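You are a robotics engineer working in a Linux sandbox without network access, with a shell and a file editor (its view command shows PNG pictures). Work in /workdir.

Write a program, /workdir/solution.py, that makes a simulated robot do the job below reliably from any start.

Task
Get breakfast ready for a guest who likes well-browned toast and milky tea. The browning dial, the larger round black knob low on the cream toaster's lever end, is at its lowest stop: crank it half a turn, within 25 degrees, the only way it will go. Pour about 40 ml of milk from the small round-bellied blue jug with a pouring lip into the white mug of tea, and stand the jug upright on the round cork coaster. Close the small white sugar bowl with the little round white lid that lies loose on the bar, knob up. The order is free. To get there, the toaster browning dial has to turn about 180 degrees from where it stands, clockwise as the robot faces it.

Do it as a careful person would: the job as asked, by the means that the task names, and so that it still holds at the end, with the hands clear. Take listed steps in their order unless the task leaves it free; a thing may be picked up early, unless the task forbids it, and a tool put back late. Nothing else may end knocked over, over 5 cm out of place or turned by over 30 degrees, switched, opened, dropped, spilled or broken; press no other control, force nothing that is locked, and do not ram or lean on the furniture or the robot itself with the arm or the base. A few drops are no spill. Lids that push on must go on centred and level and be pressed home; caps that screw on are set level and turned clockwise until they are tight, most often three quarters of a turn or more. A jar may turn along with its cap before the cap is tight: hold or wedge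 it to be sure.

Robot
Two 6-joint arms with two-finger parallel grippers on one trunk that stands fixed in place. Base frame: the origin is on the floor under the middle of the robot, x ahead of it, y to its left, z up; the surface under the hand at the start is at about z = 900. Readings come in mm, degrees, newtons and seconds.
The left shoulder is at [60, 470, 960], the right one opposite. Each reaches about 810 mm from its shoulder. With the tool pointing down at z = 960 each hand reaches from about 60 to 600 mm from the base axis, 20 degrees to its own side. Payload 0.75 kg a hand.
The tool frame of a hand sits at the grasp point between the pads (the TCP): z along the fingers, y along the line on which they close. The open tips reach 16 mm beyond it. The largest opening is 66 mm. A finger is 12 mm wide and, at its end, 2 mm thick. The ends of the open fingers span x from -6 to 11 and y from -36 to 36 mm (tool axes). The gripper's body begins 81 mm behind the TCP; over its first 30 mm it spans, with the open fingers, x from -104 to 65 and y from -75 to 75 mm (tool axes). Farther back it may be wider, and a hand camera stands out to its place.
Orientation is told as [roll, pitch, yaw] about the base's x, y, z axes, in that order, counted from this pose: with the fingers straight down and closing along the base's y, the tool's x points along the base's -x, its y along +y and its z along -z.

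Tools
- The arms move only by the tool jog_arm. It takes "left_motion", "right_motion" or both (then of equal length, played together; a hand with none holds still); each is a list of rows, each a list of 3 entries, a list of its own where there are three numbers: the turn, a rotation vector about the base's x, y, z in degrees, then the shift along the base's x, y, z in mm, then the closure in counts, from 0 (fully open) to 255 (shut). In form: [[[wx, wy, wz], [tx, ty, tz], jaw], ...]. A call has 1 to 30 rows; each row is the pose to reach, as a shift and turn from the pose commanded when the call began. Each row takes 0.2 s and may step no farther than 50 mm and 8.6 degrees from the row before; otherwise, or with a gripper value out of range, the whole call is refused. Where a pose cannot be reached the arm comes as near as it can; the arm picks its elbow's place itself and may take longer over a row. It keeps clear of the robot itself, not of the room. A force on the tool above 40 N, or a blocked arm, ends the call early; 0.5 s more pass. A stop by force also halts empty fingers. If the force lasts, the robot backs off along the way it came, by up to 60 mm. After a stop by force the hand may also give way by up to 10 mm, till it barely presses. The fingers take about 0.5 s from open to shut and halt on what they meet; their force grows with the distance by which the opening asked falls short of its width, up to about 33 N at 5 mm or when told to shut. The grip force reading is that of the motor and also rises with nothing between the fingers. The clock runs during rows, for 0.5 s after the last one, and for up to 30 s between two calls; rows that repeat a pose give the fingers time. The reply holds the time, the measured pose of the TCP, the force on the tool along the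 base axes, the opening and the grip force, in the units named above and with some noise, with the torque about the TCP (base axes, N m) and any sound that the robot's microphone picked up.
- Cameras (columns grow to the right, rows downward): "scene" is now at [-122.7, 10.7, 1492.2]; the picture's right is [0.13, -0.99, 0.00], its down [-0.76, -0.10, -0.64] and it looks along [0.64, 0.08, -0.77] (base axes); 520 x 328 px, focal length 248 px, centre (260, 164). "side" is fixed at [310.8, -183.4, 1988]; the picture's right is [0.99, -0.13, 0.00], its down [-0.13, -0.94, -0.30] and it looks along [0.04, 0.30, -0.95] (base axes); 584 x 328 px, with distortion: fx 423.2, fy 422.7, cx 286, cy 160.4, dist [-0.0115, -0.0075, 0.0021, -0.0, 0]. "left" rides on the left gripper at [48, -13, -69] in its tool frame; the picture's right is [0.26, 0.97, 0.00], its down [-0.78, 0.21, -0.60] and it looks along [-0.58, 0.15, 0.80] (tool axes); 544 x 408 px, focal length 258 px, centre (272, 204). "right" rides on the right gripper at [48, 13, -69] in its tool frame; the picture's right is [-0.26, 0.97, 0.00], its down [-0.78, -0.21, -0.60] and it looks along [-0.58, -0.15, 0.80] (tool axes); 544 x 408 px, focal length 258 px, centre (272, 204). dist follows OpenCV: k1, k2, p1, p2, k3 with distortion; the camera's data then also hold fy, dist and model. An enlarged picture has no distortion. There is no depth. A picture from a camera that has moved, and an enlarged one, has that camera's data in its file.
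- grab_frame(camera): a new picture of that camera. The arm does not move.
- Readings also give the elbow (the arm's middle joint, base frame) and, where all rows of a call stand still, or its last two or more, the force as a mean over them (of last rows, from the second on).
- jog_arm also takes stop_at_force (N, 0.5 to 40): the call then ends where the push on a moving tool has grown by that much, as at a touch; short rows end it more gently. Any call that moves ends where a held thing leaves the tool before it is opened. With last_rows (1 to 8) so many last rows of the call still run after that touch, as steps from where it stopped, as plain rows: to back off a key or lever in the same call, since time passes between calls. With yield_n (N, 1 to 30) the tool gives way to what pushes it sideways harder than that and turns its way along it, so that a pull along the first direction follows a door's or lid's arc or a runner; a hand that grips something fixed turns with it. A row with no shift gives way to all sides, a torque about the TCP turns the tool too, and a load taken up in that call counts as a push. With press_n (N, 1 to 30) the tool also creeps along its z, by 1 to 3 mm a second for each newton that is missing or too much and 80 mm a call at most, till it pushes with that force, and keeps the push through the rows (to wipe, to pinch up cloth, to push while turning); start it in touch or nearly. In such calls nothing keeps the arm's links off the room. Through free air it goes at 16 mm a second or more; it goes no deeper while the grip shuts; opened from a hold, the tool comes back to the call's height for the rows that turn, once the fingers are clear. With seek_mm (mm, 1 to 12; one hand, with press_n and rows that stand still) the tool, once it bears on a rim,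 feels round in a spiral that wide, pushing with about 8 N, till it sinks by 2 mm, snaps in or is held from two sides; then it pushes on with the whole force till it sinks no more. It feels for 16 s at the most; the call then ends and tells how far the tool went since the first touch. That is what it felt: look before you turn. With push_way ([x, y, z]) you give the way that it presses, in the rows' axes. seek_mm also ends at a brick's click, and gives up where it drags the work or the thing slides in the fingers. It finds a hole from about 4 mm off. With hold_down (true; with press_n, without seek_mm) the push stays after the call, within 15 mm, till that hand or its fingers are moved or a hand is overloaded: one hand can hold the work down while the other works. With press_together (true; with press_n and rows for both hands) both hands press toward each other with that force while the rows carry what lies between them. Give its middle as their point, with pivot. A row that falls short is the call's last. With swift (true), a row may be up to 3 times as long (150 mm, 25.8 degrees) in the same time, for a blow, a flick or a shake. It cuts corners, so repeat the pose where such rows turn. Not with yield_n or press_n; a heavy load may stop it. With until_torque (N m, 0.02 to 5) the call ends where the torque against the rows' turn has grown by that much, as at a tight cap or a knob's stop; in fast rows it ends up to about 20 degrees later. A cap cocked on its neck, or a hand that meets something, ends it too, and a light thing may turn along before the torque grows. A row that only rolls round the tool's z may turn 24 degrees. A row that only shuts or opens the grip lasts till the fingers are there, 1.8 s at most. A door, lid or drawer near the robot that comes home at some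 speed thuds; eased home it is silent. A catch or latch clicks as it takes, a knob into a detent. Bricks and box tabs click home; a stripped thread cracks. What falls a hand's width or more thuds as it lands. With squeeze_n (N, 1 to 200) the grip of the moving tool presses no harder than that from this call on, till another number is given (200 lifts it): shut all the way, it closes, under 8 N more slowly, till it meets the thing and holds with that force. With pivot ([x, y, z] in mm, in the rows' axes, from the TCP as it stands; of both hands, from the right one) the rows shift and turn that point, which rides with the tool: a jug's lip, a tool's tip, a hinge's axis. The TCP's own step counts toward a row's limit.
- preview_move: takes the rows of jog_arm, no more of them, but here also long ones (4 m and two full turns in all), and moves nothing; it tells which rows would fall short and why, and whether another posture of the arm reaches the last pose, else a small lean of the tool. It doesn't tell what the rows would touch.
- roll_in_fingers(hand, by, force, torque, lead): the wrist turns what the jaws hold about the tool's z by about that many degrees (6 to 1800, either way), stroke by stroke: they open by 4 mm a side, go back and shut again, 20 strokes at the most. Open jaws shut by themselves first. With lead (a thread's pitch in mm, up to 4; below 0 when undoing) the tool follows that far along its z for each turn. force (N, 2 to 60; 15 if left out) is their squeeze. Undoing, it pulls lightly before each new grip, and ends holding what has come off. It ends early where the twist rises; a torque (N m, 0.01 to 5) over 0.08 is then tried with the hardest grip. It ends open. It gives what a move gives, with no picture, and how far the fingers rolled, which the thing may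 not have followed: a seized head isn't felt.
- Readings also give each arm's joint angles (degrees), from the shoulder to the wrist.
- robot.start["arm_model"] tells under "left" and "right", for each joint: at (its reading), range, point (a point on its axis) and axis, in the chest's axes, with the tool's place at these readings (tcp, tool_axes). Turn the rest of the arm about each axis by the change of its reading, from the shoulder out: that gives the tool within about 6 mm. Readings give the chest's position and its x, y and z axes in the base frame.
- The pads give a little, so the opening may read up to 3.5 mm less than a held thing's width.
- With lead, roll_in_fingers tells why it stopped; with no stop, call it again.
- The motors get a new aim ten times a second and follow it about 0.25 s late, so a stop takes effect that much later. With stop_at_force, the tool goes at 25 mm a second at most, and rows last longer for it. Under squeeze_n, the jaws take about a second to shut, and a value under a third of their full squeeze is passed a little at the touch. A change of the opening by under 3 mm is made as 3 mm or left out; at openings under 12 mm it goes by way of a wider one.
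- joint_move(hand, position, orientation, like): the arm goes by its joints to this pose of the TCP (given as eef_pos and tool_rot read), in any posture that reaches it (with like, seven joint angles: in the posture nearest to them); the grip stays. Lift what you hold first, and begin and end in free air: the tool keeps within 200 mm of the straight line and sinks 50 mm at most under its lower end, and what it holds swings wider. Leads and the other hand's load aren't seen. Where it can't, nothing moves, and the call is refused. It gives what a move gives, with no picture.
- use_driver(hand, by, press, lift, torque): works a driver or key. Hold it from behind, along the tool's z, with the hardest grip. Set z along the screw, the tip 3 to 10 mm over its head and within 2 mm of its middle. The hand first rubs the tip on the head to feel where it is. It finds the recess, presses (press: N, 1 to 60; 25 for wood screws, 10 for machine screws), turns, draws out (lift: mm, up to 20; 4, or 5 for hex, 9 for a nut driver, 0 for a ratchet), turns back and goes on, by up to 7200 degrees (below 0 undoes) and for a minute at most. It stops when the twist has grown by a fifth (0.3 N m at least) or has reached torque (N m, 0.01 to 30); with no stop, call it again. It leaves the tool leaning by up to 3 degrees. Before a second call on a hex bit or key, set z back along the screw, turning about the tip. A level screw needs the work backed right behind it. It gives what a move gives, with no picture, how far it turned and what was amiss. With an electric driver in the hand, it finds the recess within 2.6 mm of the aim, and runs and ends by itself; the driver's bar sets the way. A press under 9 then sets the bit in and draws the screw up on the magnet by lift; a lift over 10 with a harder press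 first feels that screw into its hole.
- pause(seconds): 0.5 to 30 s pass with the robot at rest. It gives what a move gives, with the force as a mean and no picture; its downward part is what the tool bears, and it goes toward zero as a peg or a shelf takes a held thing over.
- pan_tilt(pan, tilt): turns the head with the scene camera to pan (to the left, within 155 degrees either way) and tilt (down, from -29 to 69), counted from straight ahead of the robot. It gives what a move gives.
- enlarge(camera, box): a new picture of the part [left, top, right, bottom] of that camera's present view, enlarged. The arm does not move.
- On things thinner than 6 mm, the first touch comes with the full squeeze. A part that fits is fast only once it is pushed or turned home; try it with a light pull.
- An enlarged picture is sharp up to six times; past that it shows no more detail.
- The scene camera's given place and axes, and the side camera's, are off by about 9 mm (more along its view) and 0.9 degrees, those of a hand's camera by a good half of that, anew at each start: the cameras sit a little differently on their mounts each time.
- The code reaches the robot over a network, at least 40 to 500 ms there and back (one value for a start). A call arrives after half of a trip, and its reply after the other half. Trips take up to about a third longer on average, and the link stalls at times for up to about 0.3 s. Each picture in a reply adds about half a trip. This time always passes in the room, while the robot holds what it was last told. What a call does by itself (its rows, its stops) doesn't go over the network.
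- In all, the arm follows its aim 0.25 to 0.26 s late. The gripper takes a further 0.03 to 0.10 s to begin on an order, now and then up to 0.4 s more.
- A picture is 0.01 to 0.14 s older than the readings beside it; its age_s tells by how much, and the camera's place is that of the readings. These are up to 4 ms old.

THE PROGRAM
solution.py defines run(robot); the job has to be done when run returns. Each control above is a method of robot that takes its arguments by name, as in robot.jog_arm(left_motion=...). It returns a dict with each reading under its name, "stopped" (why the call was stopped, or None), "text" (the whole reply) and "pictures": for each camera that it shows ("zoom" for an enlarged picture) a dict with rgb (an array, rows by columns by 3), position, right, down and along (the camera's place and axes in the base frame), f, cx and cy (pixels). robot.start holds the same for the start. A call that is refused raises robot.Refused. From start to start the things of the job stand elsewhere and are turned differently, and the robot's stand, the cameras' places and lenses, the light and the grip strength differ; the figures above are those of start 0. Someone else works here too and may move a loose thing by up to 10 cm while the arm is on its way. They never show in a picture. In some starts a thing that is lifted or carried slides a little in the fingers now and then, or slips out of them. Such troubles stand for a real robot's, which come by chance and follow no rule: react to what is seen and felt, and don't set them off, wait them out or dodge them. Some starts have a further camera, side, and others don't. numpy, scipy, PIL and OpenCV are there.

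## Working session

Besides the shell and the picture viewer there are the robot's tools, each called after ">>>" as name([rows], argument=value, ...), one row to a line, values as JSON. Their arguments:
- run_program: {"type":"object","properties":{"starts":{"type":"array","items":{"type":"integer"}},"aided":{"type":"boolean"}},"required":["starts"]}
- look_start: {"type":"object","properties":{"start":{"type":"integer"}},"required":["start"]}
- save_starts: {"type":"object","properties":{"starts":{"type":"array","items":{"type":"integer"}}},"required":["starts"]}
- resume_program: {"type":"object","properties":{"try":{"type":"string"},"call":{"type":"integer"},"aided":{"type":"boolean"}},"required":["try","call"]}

Start 0 reads:
t: 0.0
left_eef_pos: [286.8, 304.7, 1202.5]
left_tool_rot: [0.3, 0.5, -0.1]
left_force: [0.8, 0.2, -0.8]
left_moment: [-0.07, -0.03, 0.0]
left_width: 65.9
left_gripper_force: 0.1
left_joint angles: [36.0, -8.3, 0.0, 71.2, 0.1, 117.7, 36.0]
left_elbow: [73.0, 461.1, 1264.9]
right_eef_pos: [300.7, -470.1, 1158.3]
right_tool_rot: [0.1, 0.4, -0.2]
right_force: [-1.1, -0.8, -0.5]
right_moment: [-0.05, -0.04, -0.01]
right_width: 65.9
right_gripper_force: 0.0
right_joint angles: [-0.1, -19.2, 0.0, 90.7, 0.1, 108.9, 0.1]
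right_elbow: [17.9, -470.2, 1262.9]
chest position: [0.1, 0.1, 960.0]
chest axes: [[1.0, 0.0, 0.0], [0.0, 1.0, 0.0], [0.0, 0.0, 1.0]]
head pan, tilt: [7.3, 50.1]
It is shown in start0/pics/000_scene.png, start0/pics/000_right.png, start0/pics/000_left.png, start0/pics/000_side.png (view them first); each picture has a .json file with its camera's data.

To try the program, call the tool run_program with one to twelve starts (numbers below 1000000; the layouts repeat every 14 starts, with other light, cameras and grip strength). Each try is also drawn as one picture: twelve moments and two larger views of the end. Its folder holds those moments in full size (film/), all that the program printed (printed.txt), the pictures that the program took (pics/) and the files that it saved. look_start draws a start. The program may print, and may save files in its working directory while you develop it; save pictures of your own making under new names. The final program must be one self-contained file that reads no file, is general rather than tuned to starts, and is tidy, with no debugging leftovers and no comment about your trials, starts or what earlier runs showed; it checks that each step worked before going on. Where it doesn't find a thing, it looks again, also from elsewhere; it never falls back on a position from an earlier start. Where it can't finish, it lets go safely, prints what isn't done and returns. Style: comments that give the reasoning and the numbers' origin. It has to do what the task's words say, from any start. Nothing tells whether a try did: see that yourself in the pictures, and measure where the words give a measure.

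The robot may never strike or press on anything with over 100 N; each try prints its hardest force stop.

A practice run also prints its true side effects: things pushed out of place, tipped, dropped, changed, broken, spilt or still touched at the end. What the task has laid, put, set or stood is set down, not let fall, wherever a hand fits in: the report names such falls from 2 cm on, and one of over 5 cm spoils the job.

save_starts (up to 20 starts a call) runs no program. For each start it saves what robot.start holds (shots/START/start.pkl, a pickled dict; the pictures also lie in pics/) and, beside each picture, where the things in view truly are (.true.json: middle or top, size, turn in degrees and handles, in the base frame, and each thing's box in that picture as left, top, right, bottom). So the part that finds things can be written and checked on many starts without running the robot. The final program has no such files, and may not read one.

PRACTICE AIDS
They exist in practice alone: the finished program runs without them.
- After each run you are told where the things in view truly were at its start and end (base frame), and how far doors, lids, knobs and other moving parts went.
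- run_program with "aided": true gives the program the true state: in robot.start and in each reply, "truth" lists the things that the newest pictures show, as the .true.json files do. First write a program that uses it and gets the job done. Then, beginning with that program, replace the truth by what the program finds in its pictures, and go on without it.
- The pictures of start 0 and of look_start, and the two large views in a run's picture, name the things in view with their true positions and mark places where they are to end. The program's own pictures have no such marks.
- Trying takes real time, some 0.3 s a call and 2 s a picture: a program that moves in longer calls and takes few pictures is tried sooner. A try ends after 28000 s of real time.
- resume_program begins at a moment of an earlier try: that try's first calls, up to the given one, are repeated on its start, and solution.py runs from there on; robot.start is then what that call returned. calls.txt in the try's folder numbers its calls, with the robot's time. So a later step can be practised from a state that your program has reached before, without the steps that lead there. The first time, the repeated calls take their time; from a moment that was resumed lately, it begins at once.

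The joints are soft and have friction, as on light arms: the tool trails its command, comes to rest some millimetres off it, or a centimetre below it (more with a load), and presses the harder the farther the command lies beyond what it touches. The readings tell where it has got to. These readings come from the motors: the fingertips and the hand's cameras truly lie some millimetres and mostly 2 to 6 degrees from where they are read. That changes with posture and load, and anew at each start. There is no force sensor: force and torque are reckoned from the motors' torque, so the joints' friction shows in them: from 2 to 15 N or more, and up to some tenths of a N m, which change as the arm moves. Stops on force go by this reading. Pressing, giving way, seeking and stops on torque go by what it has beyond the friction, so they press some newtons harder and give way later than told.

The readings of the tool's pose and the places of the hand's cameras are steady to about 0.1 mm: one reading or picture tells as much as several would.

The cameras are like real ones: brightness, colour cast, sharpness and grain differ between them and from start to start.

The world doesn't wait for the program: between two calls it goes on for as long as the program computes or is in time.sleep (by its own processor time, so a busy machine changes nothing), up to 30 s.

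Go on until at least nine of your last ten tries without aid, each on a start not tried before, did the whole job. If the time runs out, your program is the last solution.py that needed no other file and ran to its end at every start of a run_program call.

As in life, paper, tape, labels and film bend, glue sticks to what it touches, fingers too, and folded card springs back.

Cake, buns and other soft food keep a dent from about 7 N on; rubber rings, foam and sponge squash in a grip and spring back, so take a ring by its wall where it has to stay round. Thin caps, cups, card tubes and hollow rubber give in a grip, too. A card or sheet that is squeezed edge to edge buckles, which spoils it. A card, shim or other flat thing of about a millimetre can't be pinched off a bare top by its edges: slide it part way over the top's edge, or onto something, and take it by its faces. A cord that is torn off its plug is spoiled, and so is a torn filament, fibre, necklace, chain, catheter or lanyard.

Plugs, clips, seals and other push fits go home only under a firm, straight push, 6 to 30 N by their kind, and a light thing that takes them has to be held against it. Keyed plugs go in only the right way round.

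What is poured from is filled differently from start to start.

```bash
cd /workdir; ls -laR . | head -60; cat start0/pics/*.json; nproc; free -g; python3 -c "import cv2, numpy, scipy, sys; print(cv2.__version__, numpy.__version__, scipy.__version__, sys.version)"
```

```text
.:
total 16
drwxr-xr-x  4 agent agent 4096 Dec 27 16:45 .
drwxr-xr-x 22 root  root  4096 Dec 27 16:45 ..
drwxr-xr-x  2 agent agent 4096 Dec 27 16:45 pics
drwxr-xr-x  3 agent agent 4096 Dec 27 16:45 start0

./pics:
total 8
drwxr-xr-x 2 agent agent 4096 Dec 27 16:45 .
drwxr-xr-x 4 agent agent 4096 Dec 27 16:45 ..

./start0:
total 12
drwxr-xr-x 3 agent agent 4096 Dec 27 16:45 .
drwxr-xr-x 4 agent agent 4096 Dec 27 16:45 ..
drwxr-xr-x 2 agent agent 4096 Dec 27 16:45 pics

./start0/pics:
total 1068
drwxr-xr-x 2 agent agent   4096 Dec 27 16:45 .
drwxr-xr-x 3 agent agent   4096 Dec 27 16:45 ..
-rw-r--r-- 1 agent agent    196 Jan  1  1970 000_left.json
-rw-r--r-- 1 agent agent 290961 Jan  1  1970 000_left.png
-rw-r--r-- 1 agent agent    197 Jan  1  1970 000_right.json
-rw-r--r-- 1 agent agent 232065 Jan  1  1970 000_right.png
-rw-r--r-- 1 agent agent    194 Jan  1  1970 000_scene.json
-rw-r--r-- 1 agent agent 241547 Jan  1  1970 000_scene.png
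-rw-r--r-- 1 agent agent    274 Jan  1  1970 000_side.json
-rw-r--r-- 1 agent agent 298838 Jan  1  1970 000_side.png
{"position": [239.3, 291.4, 1272.9], "right": [-0.2548, 0.9669, 0.0065], "down": [0.7803, 0.2016, 0.5921], "along": [0.5712, 0.1559, -0.8059], "f": 258.5, "cx": 272.0, "cy": 204.0, "age_s": 0.034}{"position": [253.6, -456.8, 1228.0], "right": [0.2598, 0.9657, 0.0002], "down": [0.7788, -0.2097, 0.5912], "along": [0.571, -0.1535, -0.8065], "f": 258.5, "cx": 272.0, "cy": 204.0, "age_s": 0.028}{"position": [-122.7, 10.7, 1492.2], "right": [0.1266, -0.992, 0.0], "down": [-0.7613, -0.0972, -0.641], "along": [0.6359, 0.0812, -0.7675], "f": 247.8, "cx": 260.0, "cy": 164.0, "age_s": 0.039}{"position": [310.8, -183.4, 1988.0], "right": [0.9911, -0.1332, 0.0], "down": [-0.1269, -0.9441, -0.3042], "along": [0.0405, 0.3015, -0.9526], "f": 423.2, "cx": 286.0, "cy": 160.4, "fy": 422.7, "dist": [-0.0115, -0.0075, 0.0021, -0.0, 0], "model": "radial", "age_s": 0.057}2
               total        used        free      shared  buff/cache   available
Mem:               3           0           3           0           0           3
Swap:              0           0           0
4.12.0 2.3.5 1.16.1 3.13.15 (main, Aug  5 2026, 12:25:43) [GCC 15.3.0]
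```

View /workdir/start0/pics/000_scene.png

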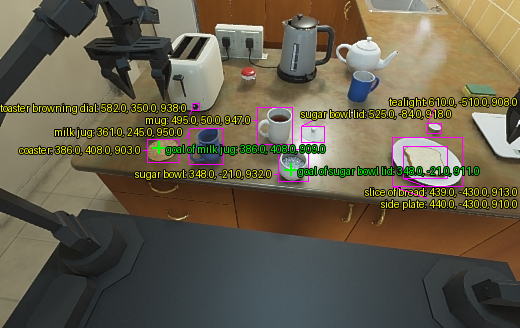

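View /workdir/start0/pics/000_right.png

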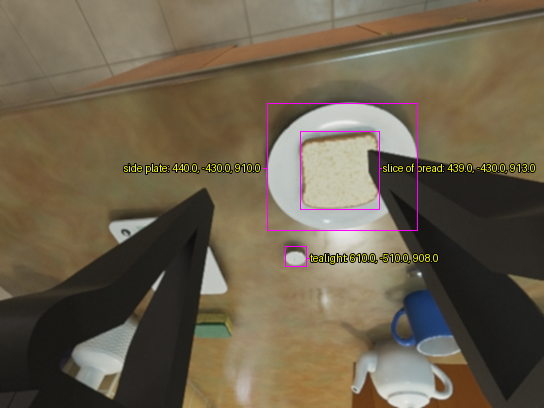

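View /workdir/start0/pics/000_left.png

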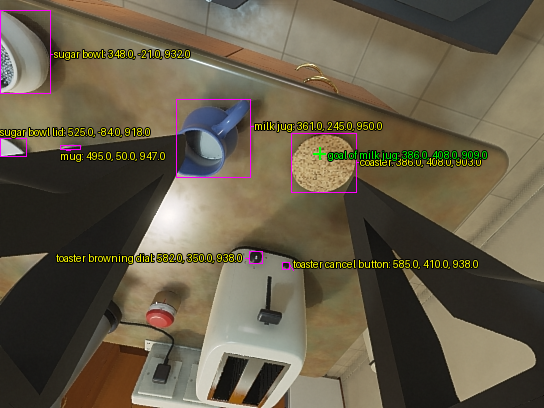

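View /workdir/start0/pics/000_side.png

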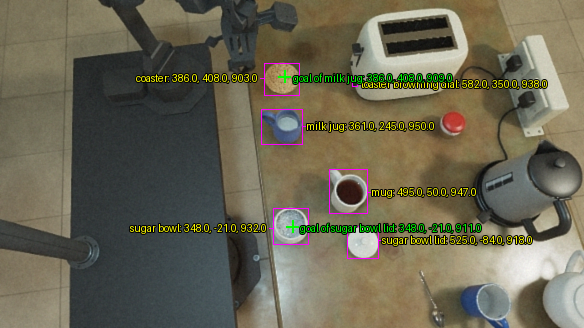

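>>> save_starts(starts=[0,1,2,3,4,5,6,7,8,9,10,11,12,13])

```text
shots/0: start.pkl, pics/000_scene.true.json, pics/000_right.true.json, pics/000_left.true.json, pics/000_side.true.json
shots/1: start.pkl, pics/000_scene.true.json, pics/000_right.true.json, pics/000_left.true.json, pics/000_side.true.json
shots/2: start.pkl, pics/000_scene.true.json, pics/000_right.true.json, pics/000_left.true.json, pics/000_side.true.json
shots/3: start.pkl, pics/000_scene.true.json, pics/000_right.true.json, pics/000_left.true.json, pics/000_side.true.json
shots/4: start.pkl, pics/000_scene.true.json, pics/000_right.true.json, pics/000_left.true.json, pics/000_side.true.json
shots/5: start.pkl, pics/000_scene.true.json, pics/000_right.true.json, pics/000_left.true.json, pics/000_side.true.json
shots/6: start.pkl, pics/000_scene.true.json, pics/000_right.true.json, pics/000_left.true.json, pics/000_side.true.json
shots/7: start.pkl, pics/000_scene.true.json, pics/000_right.true.json, pics/000_left.true.json, pics/000_side.true.json
shots/8: start.pkl, pics/000_scene.true.json, pics/000_right.true.json, pics/000_left.true.json, pics/000_side.true.json
shots/9: start.pkl, pics/000_scene.true.json, pics/000_right.true.json, pics/000_left.true.json, pics/000_side.true.json
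shots/10: start.pkl, pics/000_scene.true.json, pics/000_right.true.json, pics/000_left.true.json, pics/000_side.true.json
shots/11: start.pkl, pics/000_scene.true.json, pics/000_right.true.json, pics/000_left.true.json, pics/000_side.true.json
shots/12: start.pkl, pics/000_scene.true.json, pics/000_right.true.json, pics/000_left.true.json, pics/000_side.true.json
shots/13: start.pkl, pics/000_scene.true.json, pics/000_right.true.json, pics/000_left.true.json, pics/000_side.true.json
```

```bash
cd /workdir; ls shots/0 shots/0/pics; cat shots/0/pics/000_scene.true.json; echo; cat shots/0/pics/000_left.true.json; echo; python3 -c "
import pickle, pprint
d=pickle.load(open('shots/0/start.pkl','rb'))
for k,v in d.items():
    if k=='pictures':
        for c,p in v.items():
            print(c,{kk:(vv.shape if kk=='rgb' else vv) for kk,vv in p.items()})
    else:
        print(k); pprint.pprint(v,width=200)
"
```

```text
shots/0:
pics
start.pkl

shots/0/pics:
000_left.json
000_left.png
000_left.true.json
000_right.json
000_right.png
000_right.true.json
000_scene.json
000_scene.png
000_scene.true.json
000_side.json
000_side.png
000_side.true.json
{"time_s": 0.0, "things": [{"name": "sugar bowl lid", "centre": [525.0, -84.0, 918.0], "size": [78.0, 78.0, 36.0], "yaw": -172.0, "tilt": 0, "foot_top_z": [900.0, 936.0], "handles": [[525.0, -84.0, 932.0]], "box": [301, 126, 324, 142]}, {"name": "sugar bowl", "centre": [348.0, -21.0, 932.0], "size": [89.0, 89.0, 65.0], "yaw": 54.0, "tilt": 0, "foot_top_z": [900.0, 965.0], "box": [278, 149, 308, 181]}, {"name": "toaster browning dial", "centre": [582.0, 350.0, 938.0], "handles": [[581.0, 350.0, 938.0]], "moves": "turns", "axis": [1.0, 0.0, 0.0], "pivot": [588.0, 350.0, 938.0], "now": 0.0, "shut_open": [0.0, 250.0], "box": [192, 103,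 199, 110]}, {"name": "milk jug", "centre": [361.0, 245.0, 950.0], "size": [115.0, 75.0, 100.0], "yaw": 147.0, "tilt": 0, "foot_top_z": [900.0, 1000.0], "handles": [[316.0, 274.0, 964.0]], "box": [189, 128, 223, 164]}, {"name": "mug", "centre": [495.0, 50.0, 947.0], "size": [116.0, 78.0, 95.0], "yaw": 116.0, "tilt": 0, "foot_top_z": [900.0, 995.0], "handles": [[471.0, 98.0, 955.0]], "box": [257, 107, 292, 144]}, {"name": "coaster", "centre": [386.0, 408.0, 903.0], "size": [100.0, 100.0, 6.0], "yaw": -71.0, "tilt": 0, "foot_top_z": [900.0, 906.0], "box": [147, 139, 178, 162]}, {"name": "slice of bread", "centre": [439.0, -430.0, 913.0], "corners": [[485.0, -481.0, 916.0], [488.0, -383.0, 913.0], [386.0, -387.0, 917.0], [388.0, -476.0, 909.0]], "top_z": 919.0, "box": [403, 146, 447, 178]}, {"name": "side plate", "centre": [440.0, -430.0, 910.0], "size": [200.0, 197.0, 20.0], "yaw": -90.0, "tilt": 0, "foot_top_z": [900.0, 920.0], "box": [392, 137, 462, 186]}, {"name": "tealight", "centre": [610.0, -510.0, 908.0], "size": [38.0, 38.0, 17.0], "yaw": -90.0, "tilt": 0, "foot_top_z": [900.0, 917.0], "box": [427, 123, 441, 133]}, {"name": "toaster cancel button", "centre": [585.0, 410.0, 938.0], "handles": [[584.0, 410.0, 938.0]], "moves": "slides", "axis": [1.0, 0.0, 0.0], "now": -0.0, "shut_open": [0.0, 2.0]}]}
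{"time_s": 0.0, "things": [{"name": "sugar bowl lid", "centre": [525.0, -84.0, 918.0], "size": [78.0, 78.0, 36.0], "yaw": -172.0, "tilt": 0, "foot_top_z": [900.0, 936.0], "handles": [[525.0, -84.0, 932.0]], "box": [0, 138, 26, 156]}, {"name": "sugar bowl", "centre": [348.0, -21.0, 932.0], "size": [89.0, 89.0, 65.0], "yaw": 54.0, "tilt": 0, "foot_top_z": [900.0, 965.0], "box": [0, 10, 50, 93]}, {"name": "toaster browning dial", "centre": [582.0, 350.0, 938.0], "handles": [[581.0, 350.0, 938.0]], "moves": "turns", "axis": [1.0, 0.0, 0.0], "pivot": [588.0, 350.0, 938.0], "now": 0.0, "shut_open": [0.0, 250.0], "box": [249, 251, 262, 263]}, {"name": "milk jug", "centre": [361.0, 245.0, 950.0], "size": [115.0, 75.0, 100.0], "yaw": 147.0, "tilt": 0, "foot_top_z": [900.0, 1000.0], "handles": [[316.0, 274.0, 964.0]], "box": [176, 99, 250, 177]}, {"name": "mug", "centre": [495.0, 50.0, 947.0], "size": [116.0, 78.0, 95.0], "yaw": 116.0, "tilt": 0, "foot_top_z": [900.0, 995.0], "handles": [[471.0, 98.0, 955.0]], "box": [60, 145, 80, 149]}, {"name": "coaster", "centre": [386.0, 408.0, 903.0], "size": [100.0, 100.0, 6.0], "yaw": -71.0, "tilt": 0, "foot_top_z": [900.0, 906.0], "box": [291, 133, 356, 192]}, {"name": "slice of bread", "centre": [439.0, -430.0, 913.0], "corners": [[485.0, -481.0, 916.0], [488.0, -383.0, 913.0], [386.0, -387.0, 917.0], [388.0, -476.0, 909.0]], "top_z": 919.0}, {"name": "side plate", "centre": [440.0, -430.0, 910.0], "size": [200.0, 197.0, 20.0], "yaw": -90.0, "tilt": 0, "foot_top_z": [900.0, 920.0]}, {"name": "tealight", "centre": [610.0, -510.0, 908.0], "size": [38.0, 38.0, 17.0], "yaw": -90.0, "tilt": 0, "foot_top_z": [900.0, 917.0]}, {"name": "toaster cancel button", "centre": [585.0, 410.0, 938.0], "handles": [[584.0, 410.0, 938.0]], "moves": "slides",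 "axis": [1.0, 0.0, 0.0], "now": -0.0, "shut_open": [0.0, 2.0], "box": [282, 262, 289, 269]}]}
stopped
None
text
('t: 0.0\n'
 'left_eef_pos: [286.8, 304.7, 1202.5]\n'
 'left_tool_rot: [0.3, 0.5, -0.1]\n'
 'left_force: [0.8, 0.2, -0.8]\n'
 'left_moment: [-0.07, -0.03, 0.0]\n'
 'left_width: 65.9\n'
 'left_gripper_force: 0.1\n'
 'left_joint angles: [36.0, -8.3, 0.0, 71.2, 0.1, 117.7, 36.0]\n'
 'left_elbow: [73.0, 461.1, 1264.9]\n'
 'right_eef_pos: [300.7, -470.1, 1158.3]\n'
 'right_tool_rot: [0.1, 0.4, -0.2]\n'
 'right_force: [-1.1, -0.8, -0.5]\n'
 'right_moment: [-0.05, -0.04, -0.01]\n'
 'right_width: 65.9\n'
 'right_gripper_force: 0.0\n'
 'right_joint angles: [-0.1, -19.2, 0.0, 90.7, 0.1, 108.9, 0.1]\n'
 'right_elbow: [17.9, -470.2, 1262.9]\n'
 'chest position: [0.1, 0.1, 960.0]\n'
 'chest axes: [[1.0, 0.0, 0.0], [0.0, 1.0, 0.0], [0.0, 0.0, 1.0]]\n'
 'head pan, tilt: [7.3, 50.1]')
t
0.0
left_eef_pos
[286.8, 304.7, 1202.5]
left_tool_rot
[0.3, 0.5, -0.1]
left_force
[0.8, 0.2, -0.8]
left_moment
[-0.07, -0.03, 0.0]
left_width
65.9
left_gripper_force
0.1
left_joint angles
[36.0, -8.3, 0.0, 71.2, 0.1, 117.7, 36.0]
left_elbow
[73.0, 461.1, 1264.9]
right_eef_pos
[300.7, -470.1, 1158.3]
right_tool_rot
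[0.1, 0.4, -0.2]
right_force
[-1.1, -0.8, -0.5]
right_moment
[-0.05, -0.04, -0.01]
right_width
65.9
right_gripper_force
0.0
right_joint angles
[-0.1, -19.2, 0.0, 90.7, 0.1, 108.9, 0.1]
right_elbow
[17.9, -470.2, 1262.9]
chest position
[0.1, 0.1, 960.0]
chest axes
[[1.0, 0.0, 0.0], [0.0, 1.0, 0.0], [0.0, 0.0, 1.0]]
head pan, tilt
[7.3, 50.1]
scene {'position': array([-122.7,   10.7, 1492.2]), 'right': array([ 0.1266, -0.992 ,  0.    ]), 'down': array([-0.7613, -0.0972, -0.641 ]), 'along': array([ 0.6359,  0.0812, -0.7675]), 'f': 247.8, 'cx': 260.0, 'cy': 164.0, 'age_s': 0.039, 'rgb': (328, 520, 3)}
right {'position': array([ 253.6, -456.8, 1228. ]), 'right': array([2.598e-01, 9.657e-01, 2.000e-04]), 'down': array([ 0.7788, -0.2097,  0.5912]), 'along': array([ 0.571 , -0.1535, -0.8065]), 'f': 258.5, 'cx': 272.0, 'cy': 204.0, 'age_s': 0.028, 'rgb': (408, 544, 3)}
left {'position': array([ 239.3,  291.4, 1272.9]), 'right': array([-0.2548,  0.9669,  0.0065]), 'down': array([0.7803, 0.2016, 0.5921]), 'along': array([ 0.5712,  0.1559, -0.8059]), 'f': 258.5, 'cx': 272.0, 'cy': 204.0, 'age_s': 0.034, 'rgb': (408, 544, 3)}
side {'position': array([ 310.8, -183.4, 1988. ]), 'right': array([ 0.9911, -0.1332,  0.    ]), 'down': array([-0.1269, -0.9441, -0.3042]), 'along': array([ 0.0405,  0.3015, -0.9526]), 'f': 423.2, 'cx': 286.0, 'cy': 160.4, 'fy': 422.7, 'dist': array([-0.0115, -0.0075,  0.0021, -0.    ,  0.    ]), 'model': 'radial', 'age_s': 0.057, 'rgb': (328, 584, 3)}
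arm_model
{'left': {'at': [36.04, -8.3, 0.01, 71.16, 0.08, 117.72, 35.95],
          'axis': [[0.0, 0.0, -1.0], [0.5884, 0.8086, 0.0], [0.0, 0.0, 0.0], [0.5884, 0.8086, 0.0], [-0.7195, 0.5236, -0.4562], [0.5889, 0.8082, -0.0013], [0.009, -0.0049, 0.9999]],
          'point': [[60.0, 470.0, -48.0], [60.0, 470.0, 0.0], [60.0, 470.0, 0.0], [72.6, 460.8, 305.5], [216.5, 356.1, 396.7], [288.5, 303.7, 442.3], [287.6, 304.2, 337.6]],
          'range': [[-175.0, 175.0], [-104.0, 70.0], [0.0, 0.0], [2.0, 178.0], [-175.0, 175.0], [-105.0, 126.0], [-175.0, 175.0]],
          'slides': [False, False, False, False, False, False, False],
          'tcp': [286.8, 304.7, 242.6],
          'tool_axes': [[-1.0, 0.0014, 0.0082], [0.0015, 1.0, 0.0049], [-0.0082, 0.0049, -1.0]]},
 'right': {'at': [-0.11, -19.2, 0.0, 90.71, 0.13, 108.95, 0.13],
           'axis': [[0.0, 0.0, 1.0], [0.002, 1.0, 0.0], [0.0, 0.0, 0.0], [0.002, 1.0, 0.0], [0.9484, -0.0019, 0.317], [0.0012, 1.0, 0.0021], [-0.0081, 0.0021, -1.0]],
           'point': [[60.0, -470.0, -48.1], [60.0, -470.0, 0.0], [60.0, -470.0, 0.0], [17.6, -469.9, 302.9], [207.3, -470.3, 366.3], [302.1, -470.5, 398.0], [301.3, -470.2, 293.3]],
           'range': [[-175.0, 175.0], [-104.0, 70.0], [0.0, 0.0], [2.0, 178.0], [-175.0, 175.0], [-105.0, 126.0], [-175.0, 175.0]],
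           'slides': [False, False, False, False, False, False, False],
           'tcp': [300.6, -470.0, 198.3],
           'tool_axes': [[-1.0, 0.0043, 0.0073], [0.0043, 1.0, 0.0021], [-0.0073, 0.0021, -1.0]]}}
```

```bash
cd /workdir; mkdir -p tmp; cat > tmp/summ.py <<'E'
import pickle, json, glob, sys, numpy as np, cv2
S=[int(a) for a in sys.argv[1:]]
for s in S:
    d=pickle.load(open(f'shots/{s}/start.pkl','rb'))
    T={}
    for f in glob.glob(f'shots/{s}/pics/*.true.json'):
        for t in json.load(open(f))['things']: T[t['name']]=t
    print('==',s,list(d['pictures']),d['left_eef_pos'],d['right_eef_pos'],d['head pan, tilt'],d['chest position'],d['pictures']['scene']['position'],d['pictures']['scene']['f'],d['pictures']['left']['f'])
    for n,t in T.items():
        print('   ',n,t['centre'],t.get('size',''),t.get('yaw',''),t.get('handles',''),t.get('axis',''),t.get('foot_top_z',''),t.get('shut_open',''))
E
python3 tmp/summ.py 0 1 2 3 4 5 6 7 8 9 10 11 12 13
python3 -c "
import pickle, numpy as np, cv2
ims=[pickle.load(open(f'shots/{s}/start.pkl','rb'))['pictures']['scene']['rgb'] for s in range(14)]
ims+= [ims[0]*0]*2
for k in range(2):
    a=ims[k*8:k*8+8]
    cv2.imwrite(f'tmp/m{k}.png',np.vstack([np.hstack(a[i*2:i*2+2]) for i in range(4)])[...,::-1])
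"
```

```text
== 0 ['scene', 'right', 'left', 'side'] [286.8, 304.7, 1202.5] [300.7, -470.1, 1158.3] [7.3, 50.1] [0.1, 0.1, 960.0] [-122.7   10.7 1492.2] 247.8 258.5
    sugar bowl lid [525.0, -84.0, 918.0] [78.0, 78.0, 36.0] -172.0 [[525.0, -84.0, 932.0]]  [900.0, 936.0] 
    sugar bowl [348.0, -21.0, 932.0] [89.0, 89.0, 65.0] 54.0   [900.0, 965.0] 
    toaster browning dial [582.0, 350.0, 938.0]   [[581.0, 350.0, 938.0]] [1.0, 0.0, 0.0]  [0.0, 250.0]
    milk jug [361.0, 245.0, 950.0] [115.0, 75.0, 100.0] 147.0 [[316.0, 274.0, 964.0]]  [900.0, 1000.0] 
    mug [495.0, 50.0, 947.0] [116.0, 78.0, 95.0] 116.0 [[471.0, 98.0, 955.0]]  [900.0, 995.0] 
    coaster [386.0, 408.0, 903.0] [100.0, 100.0, 6.0] -71.0   [900.0, 906.0] 
    slice of bread [439.0, -430.0, 913.0]      
    side plate [440.0, -430.0, 910.0] [200.0, 197.0, 20.0] -90.0   [900.0, 920.0] 
    tealight [610.0, -510.0, 908.0] [38.0, 38.0, 17.0] -90.0   [900.0, 917.0] 
    toaster cancel button [585.0, 410.0, 938.0]   [[584.0, 410.0, 938.0]] [1.0, 0.0, 0.0]  [0.0, 2.0]
== 1 ['scene', 'right', 'left', 'side'] [257.1, 135.2, 1201.5] [300.6, -470.0, 1157.8] [0.3, 42.1] [0.0, -0.1, 960.0] [-1.1400e+02  4.0000e-01  1.5046e+03] 228.6 258.5
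    sugar bowl lid [563.0, -334.0, 918.0] [78.0, 78.0, 36.0] 166.0 [[563.0, -334.0, 932.0]]  [900.0, 936.0] 
    sugar bowl [457.0, -187.0, 932.0] [89.0, 89.0, 65.0] -51.0   [900.0, 965.0] 
    toaster browning dial [632.0, 250.0, 938.0]   [[631.0, 250.0, 938.0]] [1.0, 0.0, 0.0]  [0.0, 250.0]
    milk jug [460.0, 144.0, 950.0] [115.0, 75.0, 100.0] -121.0 [[432.0, 99.0, 964.0]]  [900.0, 1000.0] 
    mug [604.0, -106.0, 947.0] [116.0, 78.0, 95.0] -10.0 [[656.0, -116.0, 955.0]]  [900.0, 995.0] 
    coaster [464.0, 358.0, 903.0] [100.0, 100.0, 6.0] -145.0   [900.0, 906.0] 
    slice of bread [489.0, -530.0, 913.0]      
    side plate [490.0, -530.0, 910.0] [200.0, 197.0, 20.0] -90.0   [900.0, 920.0] 
== 2 ['scene', 'right', 'left', 'side'] [300.2, 470.1, 1158.2] [255.6, -137.4, 1201.7] [3.2, 36.9] [-0.1, 0.2, 960.0] [-110.     5.5 1513.3] 213.8 258.5
    sugar bowl lid [529.0, -284.0, 918.0] [78.0, 78.0, 36.0] 165.0 [[529.0, -284.0, 932.0]]  [900.0, 936.0] 
    sugar bowl [339.0, -270.0, 932.0] [89.0, 89.0, 65.0] -90.0   [900.0, 965.0] 
    toaster browning dial [532.0, 150.0, 938.0]   [[531.0, 150.0, 938.0]] [1.0, 0.0, 0.0]  [0.0, 250.0]
    milk jug [361.0, -109.0, 950.0] [115.0, 75.0, 100.0] -55.0 [[392.0, -153.0, 964.0]]  [900.0, 1000.0] 
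    mug [579.0, -174.0, 947.0] [116.0, 78.0, 95.0] 170.0 [[526.0, -165.0, 955.0]]  [900.0, 995.0] 
    coaster [322.0, 200.0, 903.0] [100.0, 100.0, 6.0] 148.0   [900.0, 906.0] 
== 3 ['scene', 'right', 'left', 'side'] [300.5, 470.4, 1158.1] [300.4, -470.1, 1158.3] [8.3, 42.1] [0.2, 0.0, 959.9] [-114.9   13.5 1504.7] 210.7 258.5
    sugar bowl lid [630.0, -250.0, 918.0] [78.0, 78.0, 36.0] 73.0 [[630.0, -250.0, 932.0]]  [900.0, 936.0] 
    sugar bowl [332.0, -162.0, 932.0] [89.0, 89.0, 65.0] -64.0   [900.0, 965.0] 
    toaster browning dial [582.0, 200.0, 938.0]   [[581.0, 200.0, 938.0]] [1.0, 0.0, 0.0]  [0.0, 250.0]
    milk jug [503.0, 55.0, 950.0] [115.0, 75.0, 100.0] 36.0 [[546.0, 86.0, 964.0]]  [900.0, 1000.0] 
    mug [482.0, -101.0, 947.0] [116.0, 78.0, 95.0] 30.0 [[528.0, -74.0, 955.0]]  [900.0, 995.0] 
    coaster [350.0, 302.0, 903.0] [100.0, 100.0, 6.0] 152.0   [900.0, 906.0] 
    slice of bread [439.0, -580.0, 913.0]      
    side plate [440.0, -580.0, 910.0] [200.0, 197.0, 20.0] -90.0   [900.0, 920.0] 
    tealight [610.0, -660.0, 908.0] [38.0, 38.0, 17.0] -90.0   [900.0, 917.0] 
== 4 ['scene', 'right', 'left', 'side'] [300.2, 469.9, 1157.4] [300.6, -470.0, 1157.9] [-12.7, 36.8] [-0.2, 0.2, 960.1] [-112.1  -21.5 1513.4] 219.8 258.5
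    sugar bowl lid [511.0, -360.0, 918.0] [78.0, 78.0, 36.0] 115.0 [[511.0, -360.0, 932.0]]  [900.0, 936.0] 
    sugar bowl [313.0, -361.0, 932.0] [89.0, 89.0, 65.0] 25.0   [900.0, 965.0] 
    toaster browning dial [532.0, 150.0, 938.0]   [[531.0, 150.0, 938.0]] [1.0, 0.0, 0.0]  [0.0, 250.0]
    milk jug [428.0, -67.0, 950.0] [115.0, 75.0, 100.0] -145.0 [[384.0, -98.0, 964.0]]  [900.0, 1000.0] 
    mug [677.0, -158.0, 947.0] [116.0, 78.0, 95.0] -13.0 [[730.0, -170.0, 955.0]]  [900.0, 995.0] 
    coaster [430.0, 264.0, 903.0] [100.0, 100.0, 6.0] -59.0   [900.0, 906.0] 
    slice of bread [389.0, -630.0, 913.0]      
    side plate [390.0, -630.0, 910.0] [200.0, 197.0, 20.0] -90.0   [900.0, 920.0] 
    teaspoon [615.0, -440.0, 907.0] [140.0, 29.0, 14.0] -82.0 [[612.0, -421.0, 907.0]]  [900.0, 914.0] 
    tealight [560.0, -710.0, 908.0] [38.0, 38.0, 17.0] -90.0   [900.0, 917.0] 
== 5 ['scene', 'right', 'left', 'side'] [268.1, 231.9, 1202.4] [300.7, -469.4, 1158.1] [21.7, 41.8] [-0.0, -0.1, 960.1] [-120.3   34.4 1505.1] 197.4 258.5
    sugar bowl lid [470.0, -245.0, 918.0] [78.0, 78.0, 36.0] -132.0 [[470.0, -245.0, 932.0]]  [900.0, 936.0] 
    sugar bowl [483.0, -42.0, 932.0] [89.0, 89.0, 65.0] -87.0   [900.0, 965.0] 
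    toaster browning dial [532.0, 350.0, 938.0]   [[531.0, 350.0, 938.0]] [1.0, 0.0, 0.0]  [0.0, 250.0]
    milk jug [414.0, 157.0, 950.0] [115.0, 75.0, 100.0] -90.0 [[414.0, 104.0, 964.0]]  [900.0, 1000.0] 
    mug [554.0, 123.0, 947.0] [116.0, 78.0, 95.0] 148.0 [[508.0, 151.0, 955.0]]  [900.0, 995.0] 
    coaster [297.0, 430.0, 903.0] [100.0, 100.0, 6.0] -116.0   [900.0, 906.0] 
    slice of bread [389.0, -430.0, 913.0]      
    side plate [390.0, -430.0, 910.0] [200.0, 197.0, 20.0] -90.0   [900.0, 920.0] 
    tealight [560.0, -510.0, 908.0] [38.0, 38.0, 17.0] -90.0   [900.0, 917.0] 
    toaster cancel button [535.0, 410.0, 938.0]   [[534.0, 410.0, 938.0]] [1.0, 0.0, 0.0]  [0.0, 2.0]
    toaster lever [641.0, 380.0, 1026.0]   [[522.0, 380.0, 1063.0]] [0.0, 0.0, -1.0]  [0.0, 76.0]
    kitchen scale [550.0, -750.0, 909.0] [170.0, 220.0, 18.0] -90.0   [900.0, 918.0] 
== 6 ['scene', 'right', 'left', 'side'] [276.0, 222.1, 1203.1] [300.5, -469.8, 1158.8] [13.7, 33.3] [-0.0, 0.2, 960.1] [-110.2   23.6 1519.4] 217.8 258.5
    sugar bowl lid [450.0, -212.0, 918.0] [78.0, 78.0, 36.0] 73.0 [[450.0, -212.0, 932.0]]  [900.0, 936.0] 
    sugar bowl [436.0, -55.0, 932.0] [89.0, 89.0, 65.0] 61.0   [900.0, 965.0] 
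    toaster browning dial [582.0, 350.0, 938.0]   [[581.0, 350.0, 938.0]] [1.0, 0.0, 0.0]  [0.0, 250.0]
    milk jug [380.0, 186.0, 950.0] [115.0, 75.0, 100.0] -125.0 [[349.0, 143.0, 964.0]]  [900.0, 1000.0] 
    mug [558.0, 75.0, 947.0] [116.0, 78.0, 95.0] -178.0 [[505.0, 73.0, 955.0]]  [900.0, 995.0] 
    coaster [356.0, 388.0, 903.0] [100.0, 100.0, 6.0] -64.0   [900.0, 906.0] 
    slice of bread [439.0, -430.0, 913.0]      
    side plate [440.0, -430.0, 910.0] [200.0, 197.0, 20.0] -90.0   [900.0, 920.0] 
    tealight [610.0, -510.0, 908.0] [38.0, 38.0, 17.0] -90.0   [900.0, 917.0] 
    toaster cancel button [585.0, 410.0, 938.0]   [[584.0, 410.0, 938.0]] [1.0, 0.0, 0.0]  [0.0, 2.0]
== 7 ['scene', 'right', 'left', 'side'] [270.9, 228.8, 1202.9] [300.7, -470.0, 1158.5] [-6.1, 44.5] [0.1, -0.1, 960.0] [-116.6   -9.7 1500.8] 246.5 258.5
    sugar bowl lid [446.0, -266.0, 918.0] [78.0, 78.0, 36.0] -91.0 [[446.0, -266.0, 932.0]]  [900.0, 936.0] 
    sugar bowl [373.0, -68.0, 932.0] [89.0, 89.0, 65.0] 99.0   [900.0, 965.0] 
    toaster browning dial [532.0, 350.0, 938.0]   [[531.0, 350.0, 938.0]] [1.0, 0.0, 0.0]  [0.0, 250.0]
    milk jug [371.0, 85.0, 950.0] [115.0, 75.0, 100.0] 40.0 [[412.0, 119.0, 964.0]]  [900.0, 1000.0] 
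    mug [628.0, 154.0, 947.0] [116.0, 78.0, 95.0] 50.0 [[662.0, 195.0, 955.0]]  [900.0, 995.0] 
    coaster [438.0, 232.0, 903.0] [100.0, 100.0, 6.0] 157.0   [900.0, 906.0] 
    slice of bread [389.0, -430.0, 913.0]      
    side plate [390.0, -430.0, 910.0] [200.0, 197.0, 20.0] -90.0   [900.0, 920.0] 
    tealight [560.0, -510.0, 908.0] [38.0, 38.0, 17.0] -90.0   [900.0, 917.0] 
    toaster cancel button [535.0, 410.0, 938.0]   [[534.0, 410.0, 938.0]] [1.0, 0.0, 0.0]  [0.0, 2.0]
    toaster lever [641.0, 380.0, 1026.0]   [[522.0, 380.0, 1063.0]] [0.0, 0.0, -1.0]  [0.0, 76.0]
    kitchen scale tare button [464.0, -805.0, 919.0]   [[464.0, -805.0, 921.0]] [0.0, 0.0, -1.0]  [0.0, 2.0]
    kitchen scale [550.0, -750.0, 909.0] [170.0, 220.0, 18.0] -90.0   [900.0, 918.0] 
== 8 ['scene', 'right', 'left', 'side'] [257.9, 132.8, 1200.8] [300.7, -469.8, 1158.1] [-15.0, 42.8] [0.1, 0.0, 960.1] [-117.7  -23.9 1503.5] 200.8 258.5
    sugar bowl lid [397.0, -357.0, 918.0] [78.0, 78.0, 36.0] 122.0 [[397.0, -357.0, 932.0]]  [900.0, 936.0] 
    sugar bowl [455.0, -224.0, 932.0] [89.0, 89.0, 65.0] -132.0   [900.0, 965.0] 
    toaster browning dial [532.0, 250.0, 938.0]   [[531.0, 250.0, 938.0]] [1.0, 0.0, 0.0]  [0.0, 250.0]
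    milk jug [365.0, -60.0, 950.0] [115.0, 75.0, 100.0] -107.0 [[349.0, -111.0, 964.0]]  [900.0, 1000.0] 
    mug [557.0, -43.0, 947.0] [116.0, 78.0, 95.0] 161.0 [[506.0, -26.0, 955.0]]  [900.0, 995.0] 
    coaster [344.0, 121.0, 903.0] [100.0, 100.0, 6.0] 122.0   [900.0, 906.0] 
    slice of bread [389.0, -530.0, 913.0]      
    side plate [390.0, -530.0, 910.0] [200.0, 197.0, 20.0] -90.0   [900.0, 920.0] 
    tealight [560.0, -610.0, 908.0] [38.0, 38.0, 17.0] -90.0   [900.0, 917.0] 
    teaspoon [615.0, -340.0, 907.0] [140.0, 29.0, 14.0] -82.0 [[612.0, -321.0, 907.0]]  [900.0, 914.0] 
    toaster cancel button [535.0, 310.0, 938.0]   [[534.0, 310.0, 938.0]] [1.0, 0.0, 0.0]  [0.0, 2.0]
    toaster lever [641.0, 280.0, 1026.0]   [[522.0, 280.0, 1063.0]] [0.0, 0.0, -1.0]  [0.0, 76.0]
== 9 ['scene', 'right', 'left', 'side'] [300.4, 469.8, 1157.9] [300.0, -469.9, 1158.3] [-0.2, 46.6] [0.0, 0.1, 960.1] [-1.1820e+02 -2.0000e-01  1.4975e+03] 246.4 258.5
    sugar bowl lid [447.0, -310.0, 918.0] [78.0, 78.0, 36.0] -16.0 [[447.0, -310.0, 932.0]]  [900.0, 936.0] 
    sugar bowl [307.0, -113.0, 932.0] [89.0, 89.0, 65.0] -94.0   [900.0, 965.0] 
    toaster browning dial [532.0, 250.0, 938.0]   [[531.0, 250.0, 938.0]] [1.0, 0.0, 0.0]  [0.0, 250.0]
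    milk jug [503.0, 52.0, 950.0] [115.0, 75.0, 100.0] -130.0 [[469.0, 11.0, 964.0]]  [900.0, 1000.0] 
    mug [548.0, -130.0, 947.0] [116.0, 78.0, 95.0] 31.0 [[594.0, -102.0, 955.0]]  [900.0, 995.0] 
    coaster [289.0, 221.0, 903.0] [100.0, 100.0, 6.0] -32.0   [900.0, 906.0] 
    slice of bread [389.0, -530.0, 913.0]      
    side plate [390.0, -530.0, 910.0] [200.0, 197.0, 20.0] -90.0   [900.0, 920.0] 
    tealight [560.0, -610.0, 908.0] [38.0, 38.0, 17.0] -90.0   [900.0, 917.0] 
    toaster lever [641.0, 280.0, 1026.0]   [[522.0, 280.0, 1063.0]] [0.0, 0.0, -1.0]  [0.0, 76.0]
    teaspoon [615.0, -340.0, 907.0] [140.0, 29.0, 14.0] -82.0 [[612.0, -321.0, 907.0]]  [900.0, 914.0] 
== 10 ['scene', 'right', 'left', 'side'] [265.3, 234.4, 1203.1] [300.3, -470.2, 1158.4] [-4.2, 46.1] [0.0, -0.0, 960.0] [-118.    -6.5 1498.3] 198.1 258.5
    sugar bowl lid [493.0, -131.0, 918.0] [78.0, 78.0, 36.0] -80.0 [[493.0, -131.0, 932.0]]  [900.0, 936.0] 
    sugar bowl [315.0, -133.0, 932.0] [89.0, 89.0, 65.0] -152.0   [900.0, 965.0] 
    toaster browning dial [532.0, 250.0, 938.0]   [[531.0, 250.0, 938.0]] [1.0, 0.0, 0.0]  [0.0, 250.0]
    milk jug [324.0, 67.0, 950.0] [115.0, 75.0, 100.0] 46.0 [[361.0, 105.0, 964.0]]  [900.0, 1000.0] 
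    mug [582.0, 32.0, 947.0] [116.0, 78.0, 95.0] -154.0 [[534.0, 9.0, 955.0]]  [900.0, 995.0] 
    coaster [283.0, 348.0, 903.0] [100.0, 100.0, 6.0] 116.0   [900.0, 906.0] 
    slice of bread [389.0, -530.0, 913.0]      
    side plate [390.0, -530.0, 910.0] [200.0, 197.0, 20.0] -90.0   [900.0, 920.0] 
    toaster cancel button [535.0, 310.0, 938.0]   [[534.0, 310.0, 938.0]] [1.0, 0.0, 0.0]  [0.0, 2.0]
    tealight [560.0, -610.0, 908.0] [38.0, 38.0, 17.0] -90.0   [900.0, 917.0] 
    toaster lever [641.0, 280.0, 1026.0]   [[522.0, 280.0, 1063.0]] [0.0, 0.0, -1.0]  [0.0, 76.0]
    teaspoon [615.0, -340.0, 907.0] [140.0, 29.0, 14.0] -82.0 [[612.0, -321.0, 907.0]]  [900.0, 914.0] 
== 11 ['scene', 'right', 'left', 'side'] [255.5, 137.7, 1202.4] [300.6, -470.2, 1158.3] [-8.8, 48.7] [-0.1, -0.1, 959.8] [-121.4  -13.3 1494.3] 237.1 258.5
    sugar bowl lid [460.0, -377.0, 918.0] [78.0, 78.0, 36.0] -180.0 [[460.0, -377.0, 932.0]]  [900.0, 936.0] 
    sugar bowl [349.0, -187.0, 932.0] [89.0, 89.0, 65.0] -171.0   [900.0, 965.0] 
    toaster browning dial [582.0, 200.0, 938.0]   [[581.0, 200.0, 938.0]] [1.0, 0.0, 0.0]  [0.0, 250.0]
    milk jug [447.0, 49.0, 950.0] [115.0, 75.0, 100.0] -60.0 [[474.0, 3.0, 964.0]]  [900.0, 1000.0] 
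    mug [617.0, -101.0, 947.0] [116.0, 78.0, 95.0] -129.0 [[583.0, -143.0, 955.0]]  [900.0, 995.0] 
    coaster [437.0, 248.0, 903.0] [100.0, 100.0, 6.0] 74.0   [900.0, 906.0] 
    slice of bread [439.0, -580.0, 913.0]      
    side plate [440.0, -580.0, 910.0] [200.0, 197.0, 20.0] -90.0   [900.0, 920.0] 
    toaster cancel button [585.0, 260.0, 938.0]   [[584.0, 260.0, 938.0]] [1.0, 0.0, 0.0]  [0.0, 2.0]
    tealight [610.0, -660.0, 908.0] [38.0, 38.0, 17.0] -90.0   [900.0, 917.0] 
    teaspoon [665.0, -390.0, 907.0] [140.0, 29.0, 14.0] -82.0 [[662.0, -371.0, 907.0]]  [900.0, 914.0] 
== 12 ['scene', 'right', 'left', 'side'] [292.2, 202.3, 1202.4] [300.4, -470.2, 1158.8] [-16.6, 56.0] [0.2, -0.1, 960.1] [-132.1  -22.3 1483.8] 197.5 258.5
    sugar bowl lid [499.0, -306.0, 918.0] [78.0, 78.0, 36.0] 171.0 [[499.0, -306.0, 932.0]]  [900.0, 936.0] 
    sugar bowl [356.0, -158.0, 932.0] [89.0, 89.0, 65.0] 49.0   [900.0, 965.0] 
    toaster browning dial [532.0, 250.0, 938.0]   [[531.0, 250.0, 938.0]] [1.0, 0.0, 0.0]  [0.0, 250.0]
    milk jug [479.0, 183.0, 950.0] [115.0, 75.0, 100.0] -83.0 [[486.0, 130.0, 964.0]]  [900.0, 1000.0] 
    mug [555.0, -19.0, 947.0] [116.0, 78.0, 95.0] 169.0 [[503.0, -8.0, 955.0]]  [900.0, 995.0] 
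    coaster [309.0, 135.0, 903.0] [100.0, 100.0, 6.0] -46.0   [900.0, 906.0] 
    slice of bread [389.0, -530.0, 913.0]      
    side plate [390.0, -530.0, 910.0] [200.0, 197.0, 20.0] -90.0   [900.0, 920.0] 
    toaster cancel button [535.0, 310.0, 938.0]   [[534.0, 310.0, 938.0]] [1.0, 0.0, 0.0]  [0.0, 2.0]
    tealight [560.0, -610.0, 908.0] [38.0, 38.0, 17.0] -90.0   [900.0, 917.0] 
    toaster lever [641.0, 280.0, 1026.0]   [[522.0, 280.0, 1063.0]] [0.0, 0.0, -1.0]  [0.0, 76.0]
    teaspoon [615.0, -340.0, 907.0] [140.0, 29.0, 14.0] -82.0 [[612.0, -321.0, 907.0]]  [900.0, 914.0] 
    toaster [672.0, 280.0, 995.0] [170.0, 270.0, 190.0] -90.0   [900.0, 1090.0] 
== 13 ['scene', 'right', 'left', 'side'] [300.3, 470.0, 1157.9] [300.3, -469.5, 1158.3] [-10.2, 44.6] [0.2, 0.0, 959.9] [-117.7  -16.  1500.6] 262.6 258.5
    sugar bowl lid [512.0, -333.0, 918.0] [78.0, 78.0, 36.0] -68.0 [[512.0, -333.0, 932.0]]  [900.0, 936.0] 
    sugar bowl [313.0, -274.0, 932.0] [89.0, 89.0, 65.0] -117.0   [900.0, 965.0] 
    toaster browning dial [532.0, 250.0, 938.0]   [[531.0, 250.0, 938.0]] [1.0, 0.0, 0.0]  [0.0, 250.0]
    milk jug [300.0, 45.0, 950.0] [115.0, 75.0, 100.0] 81.0 [[308.0, 98.0, 964.0]]  [900.0, 1000.0] 
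    mug [434.0, -116.0, 947.0] [116.0, 78.0, 95.0] -121.0 [[406.0, -162.0, 955.0]]  [900.0, 995.0] 
    coaster [339.0, 271.0, 903.0] [100.0, 100.0, 6.0] 88.0   [900.0, 906.0] 
    slice of bread [389.0, -530.0, 913.0]      
    side plate [390.0, -530.0, 910.0] [200.0, 197.0, 20.0] -90.0   [900.0, 920.0] 
    tealight [560.0, -610.0, 908.0] [38.0, 38.0, 17.0] -90.0   [900.0, 917.0] 
    toaster lever [641.0, 280.0, 1026.0]   [[522.0, 280.0, 1063.0]] [0.0, 0.0, -1.0]  [0.0, 76.0]
    teaspoon [615.0, -340.0, 907.0] [140.0, 29.0, 14.0] -82.0 [[612.0, -321.0, 907.0]]  [900.0, 914.0] 
```

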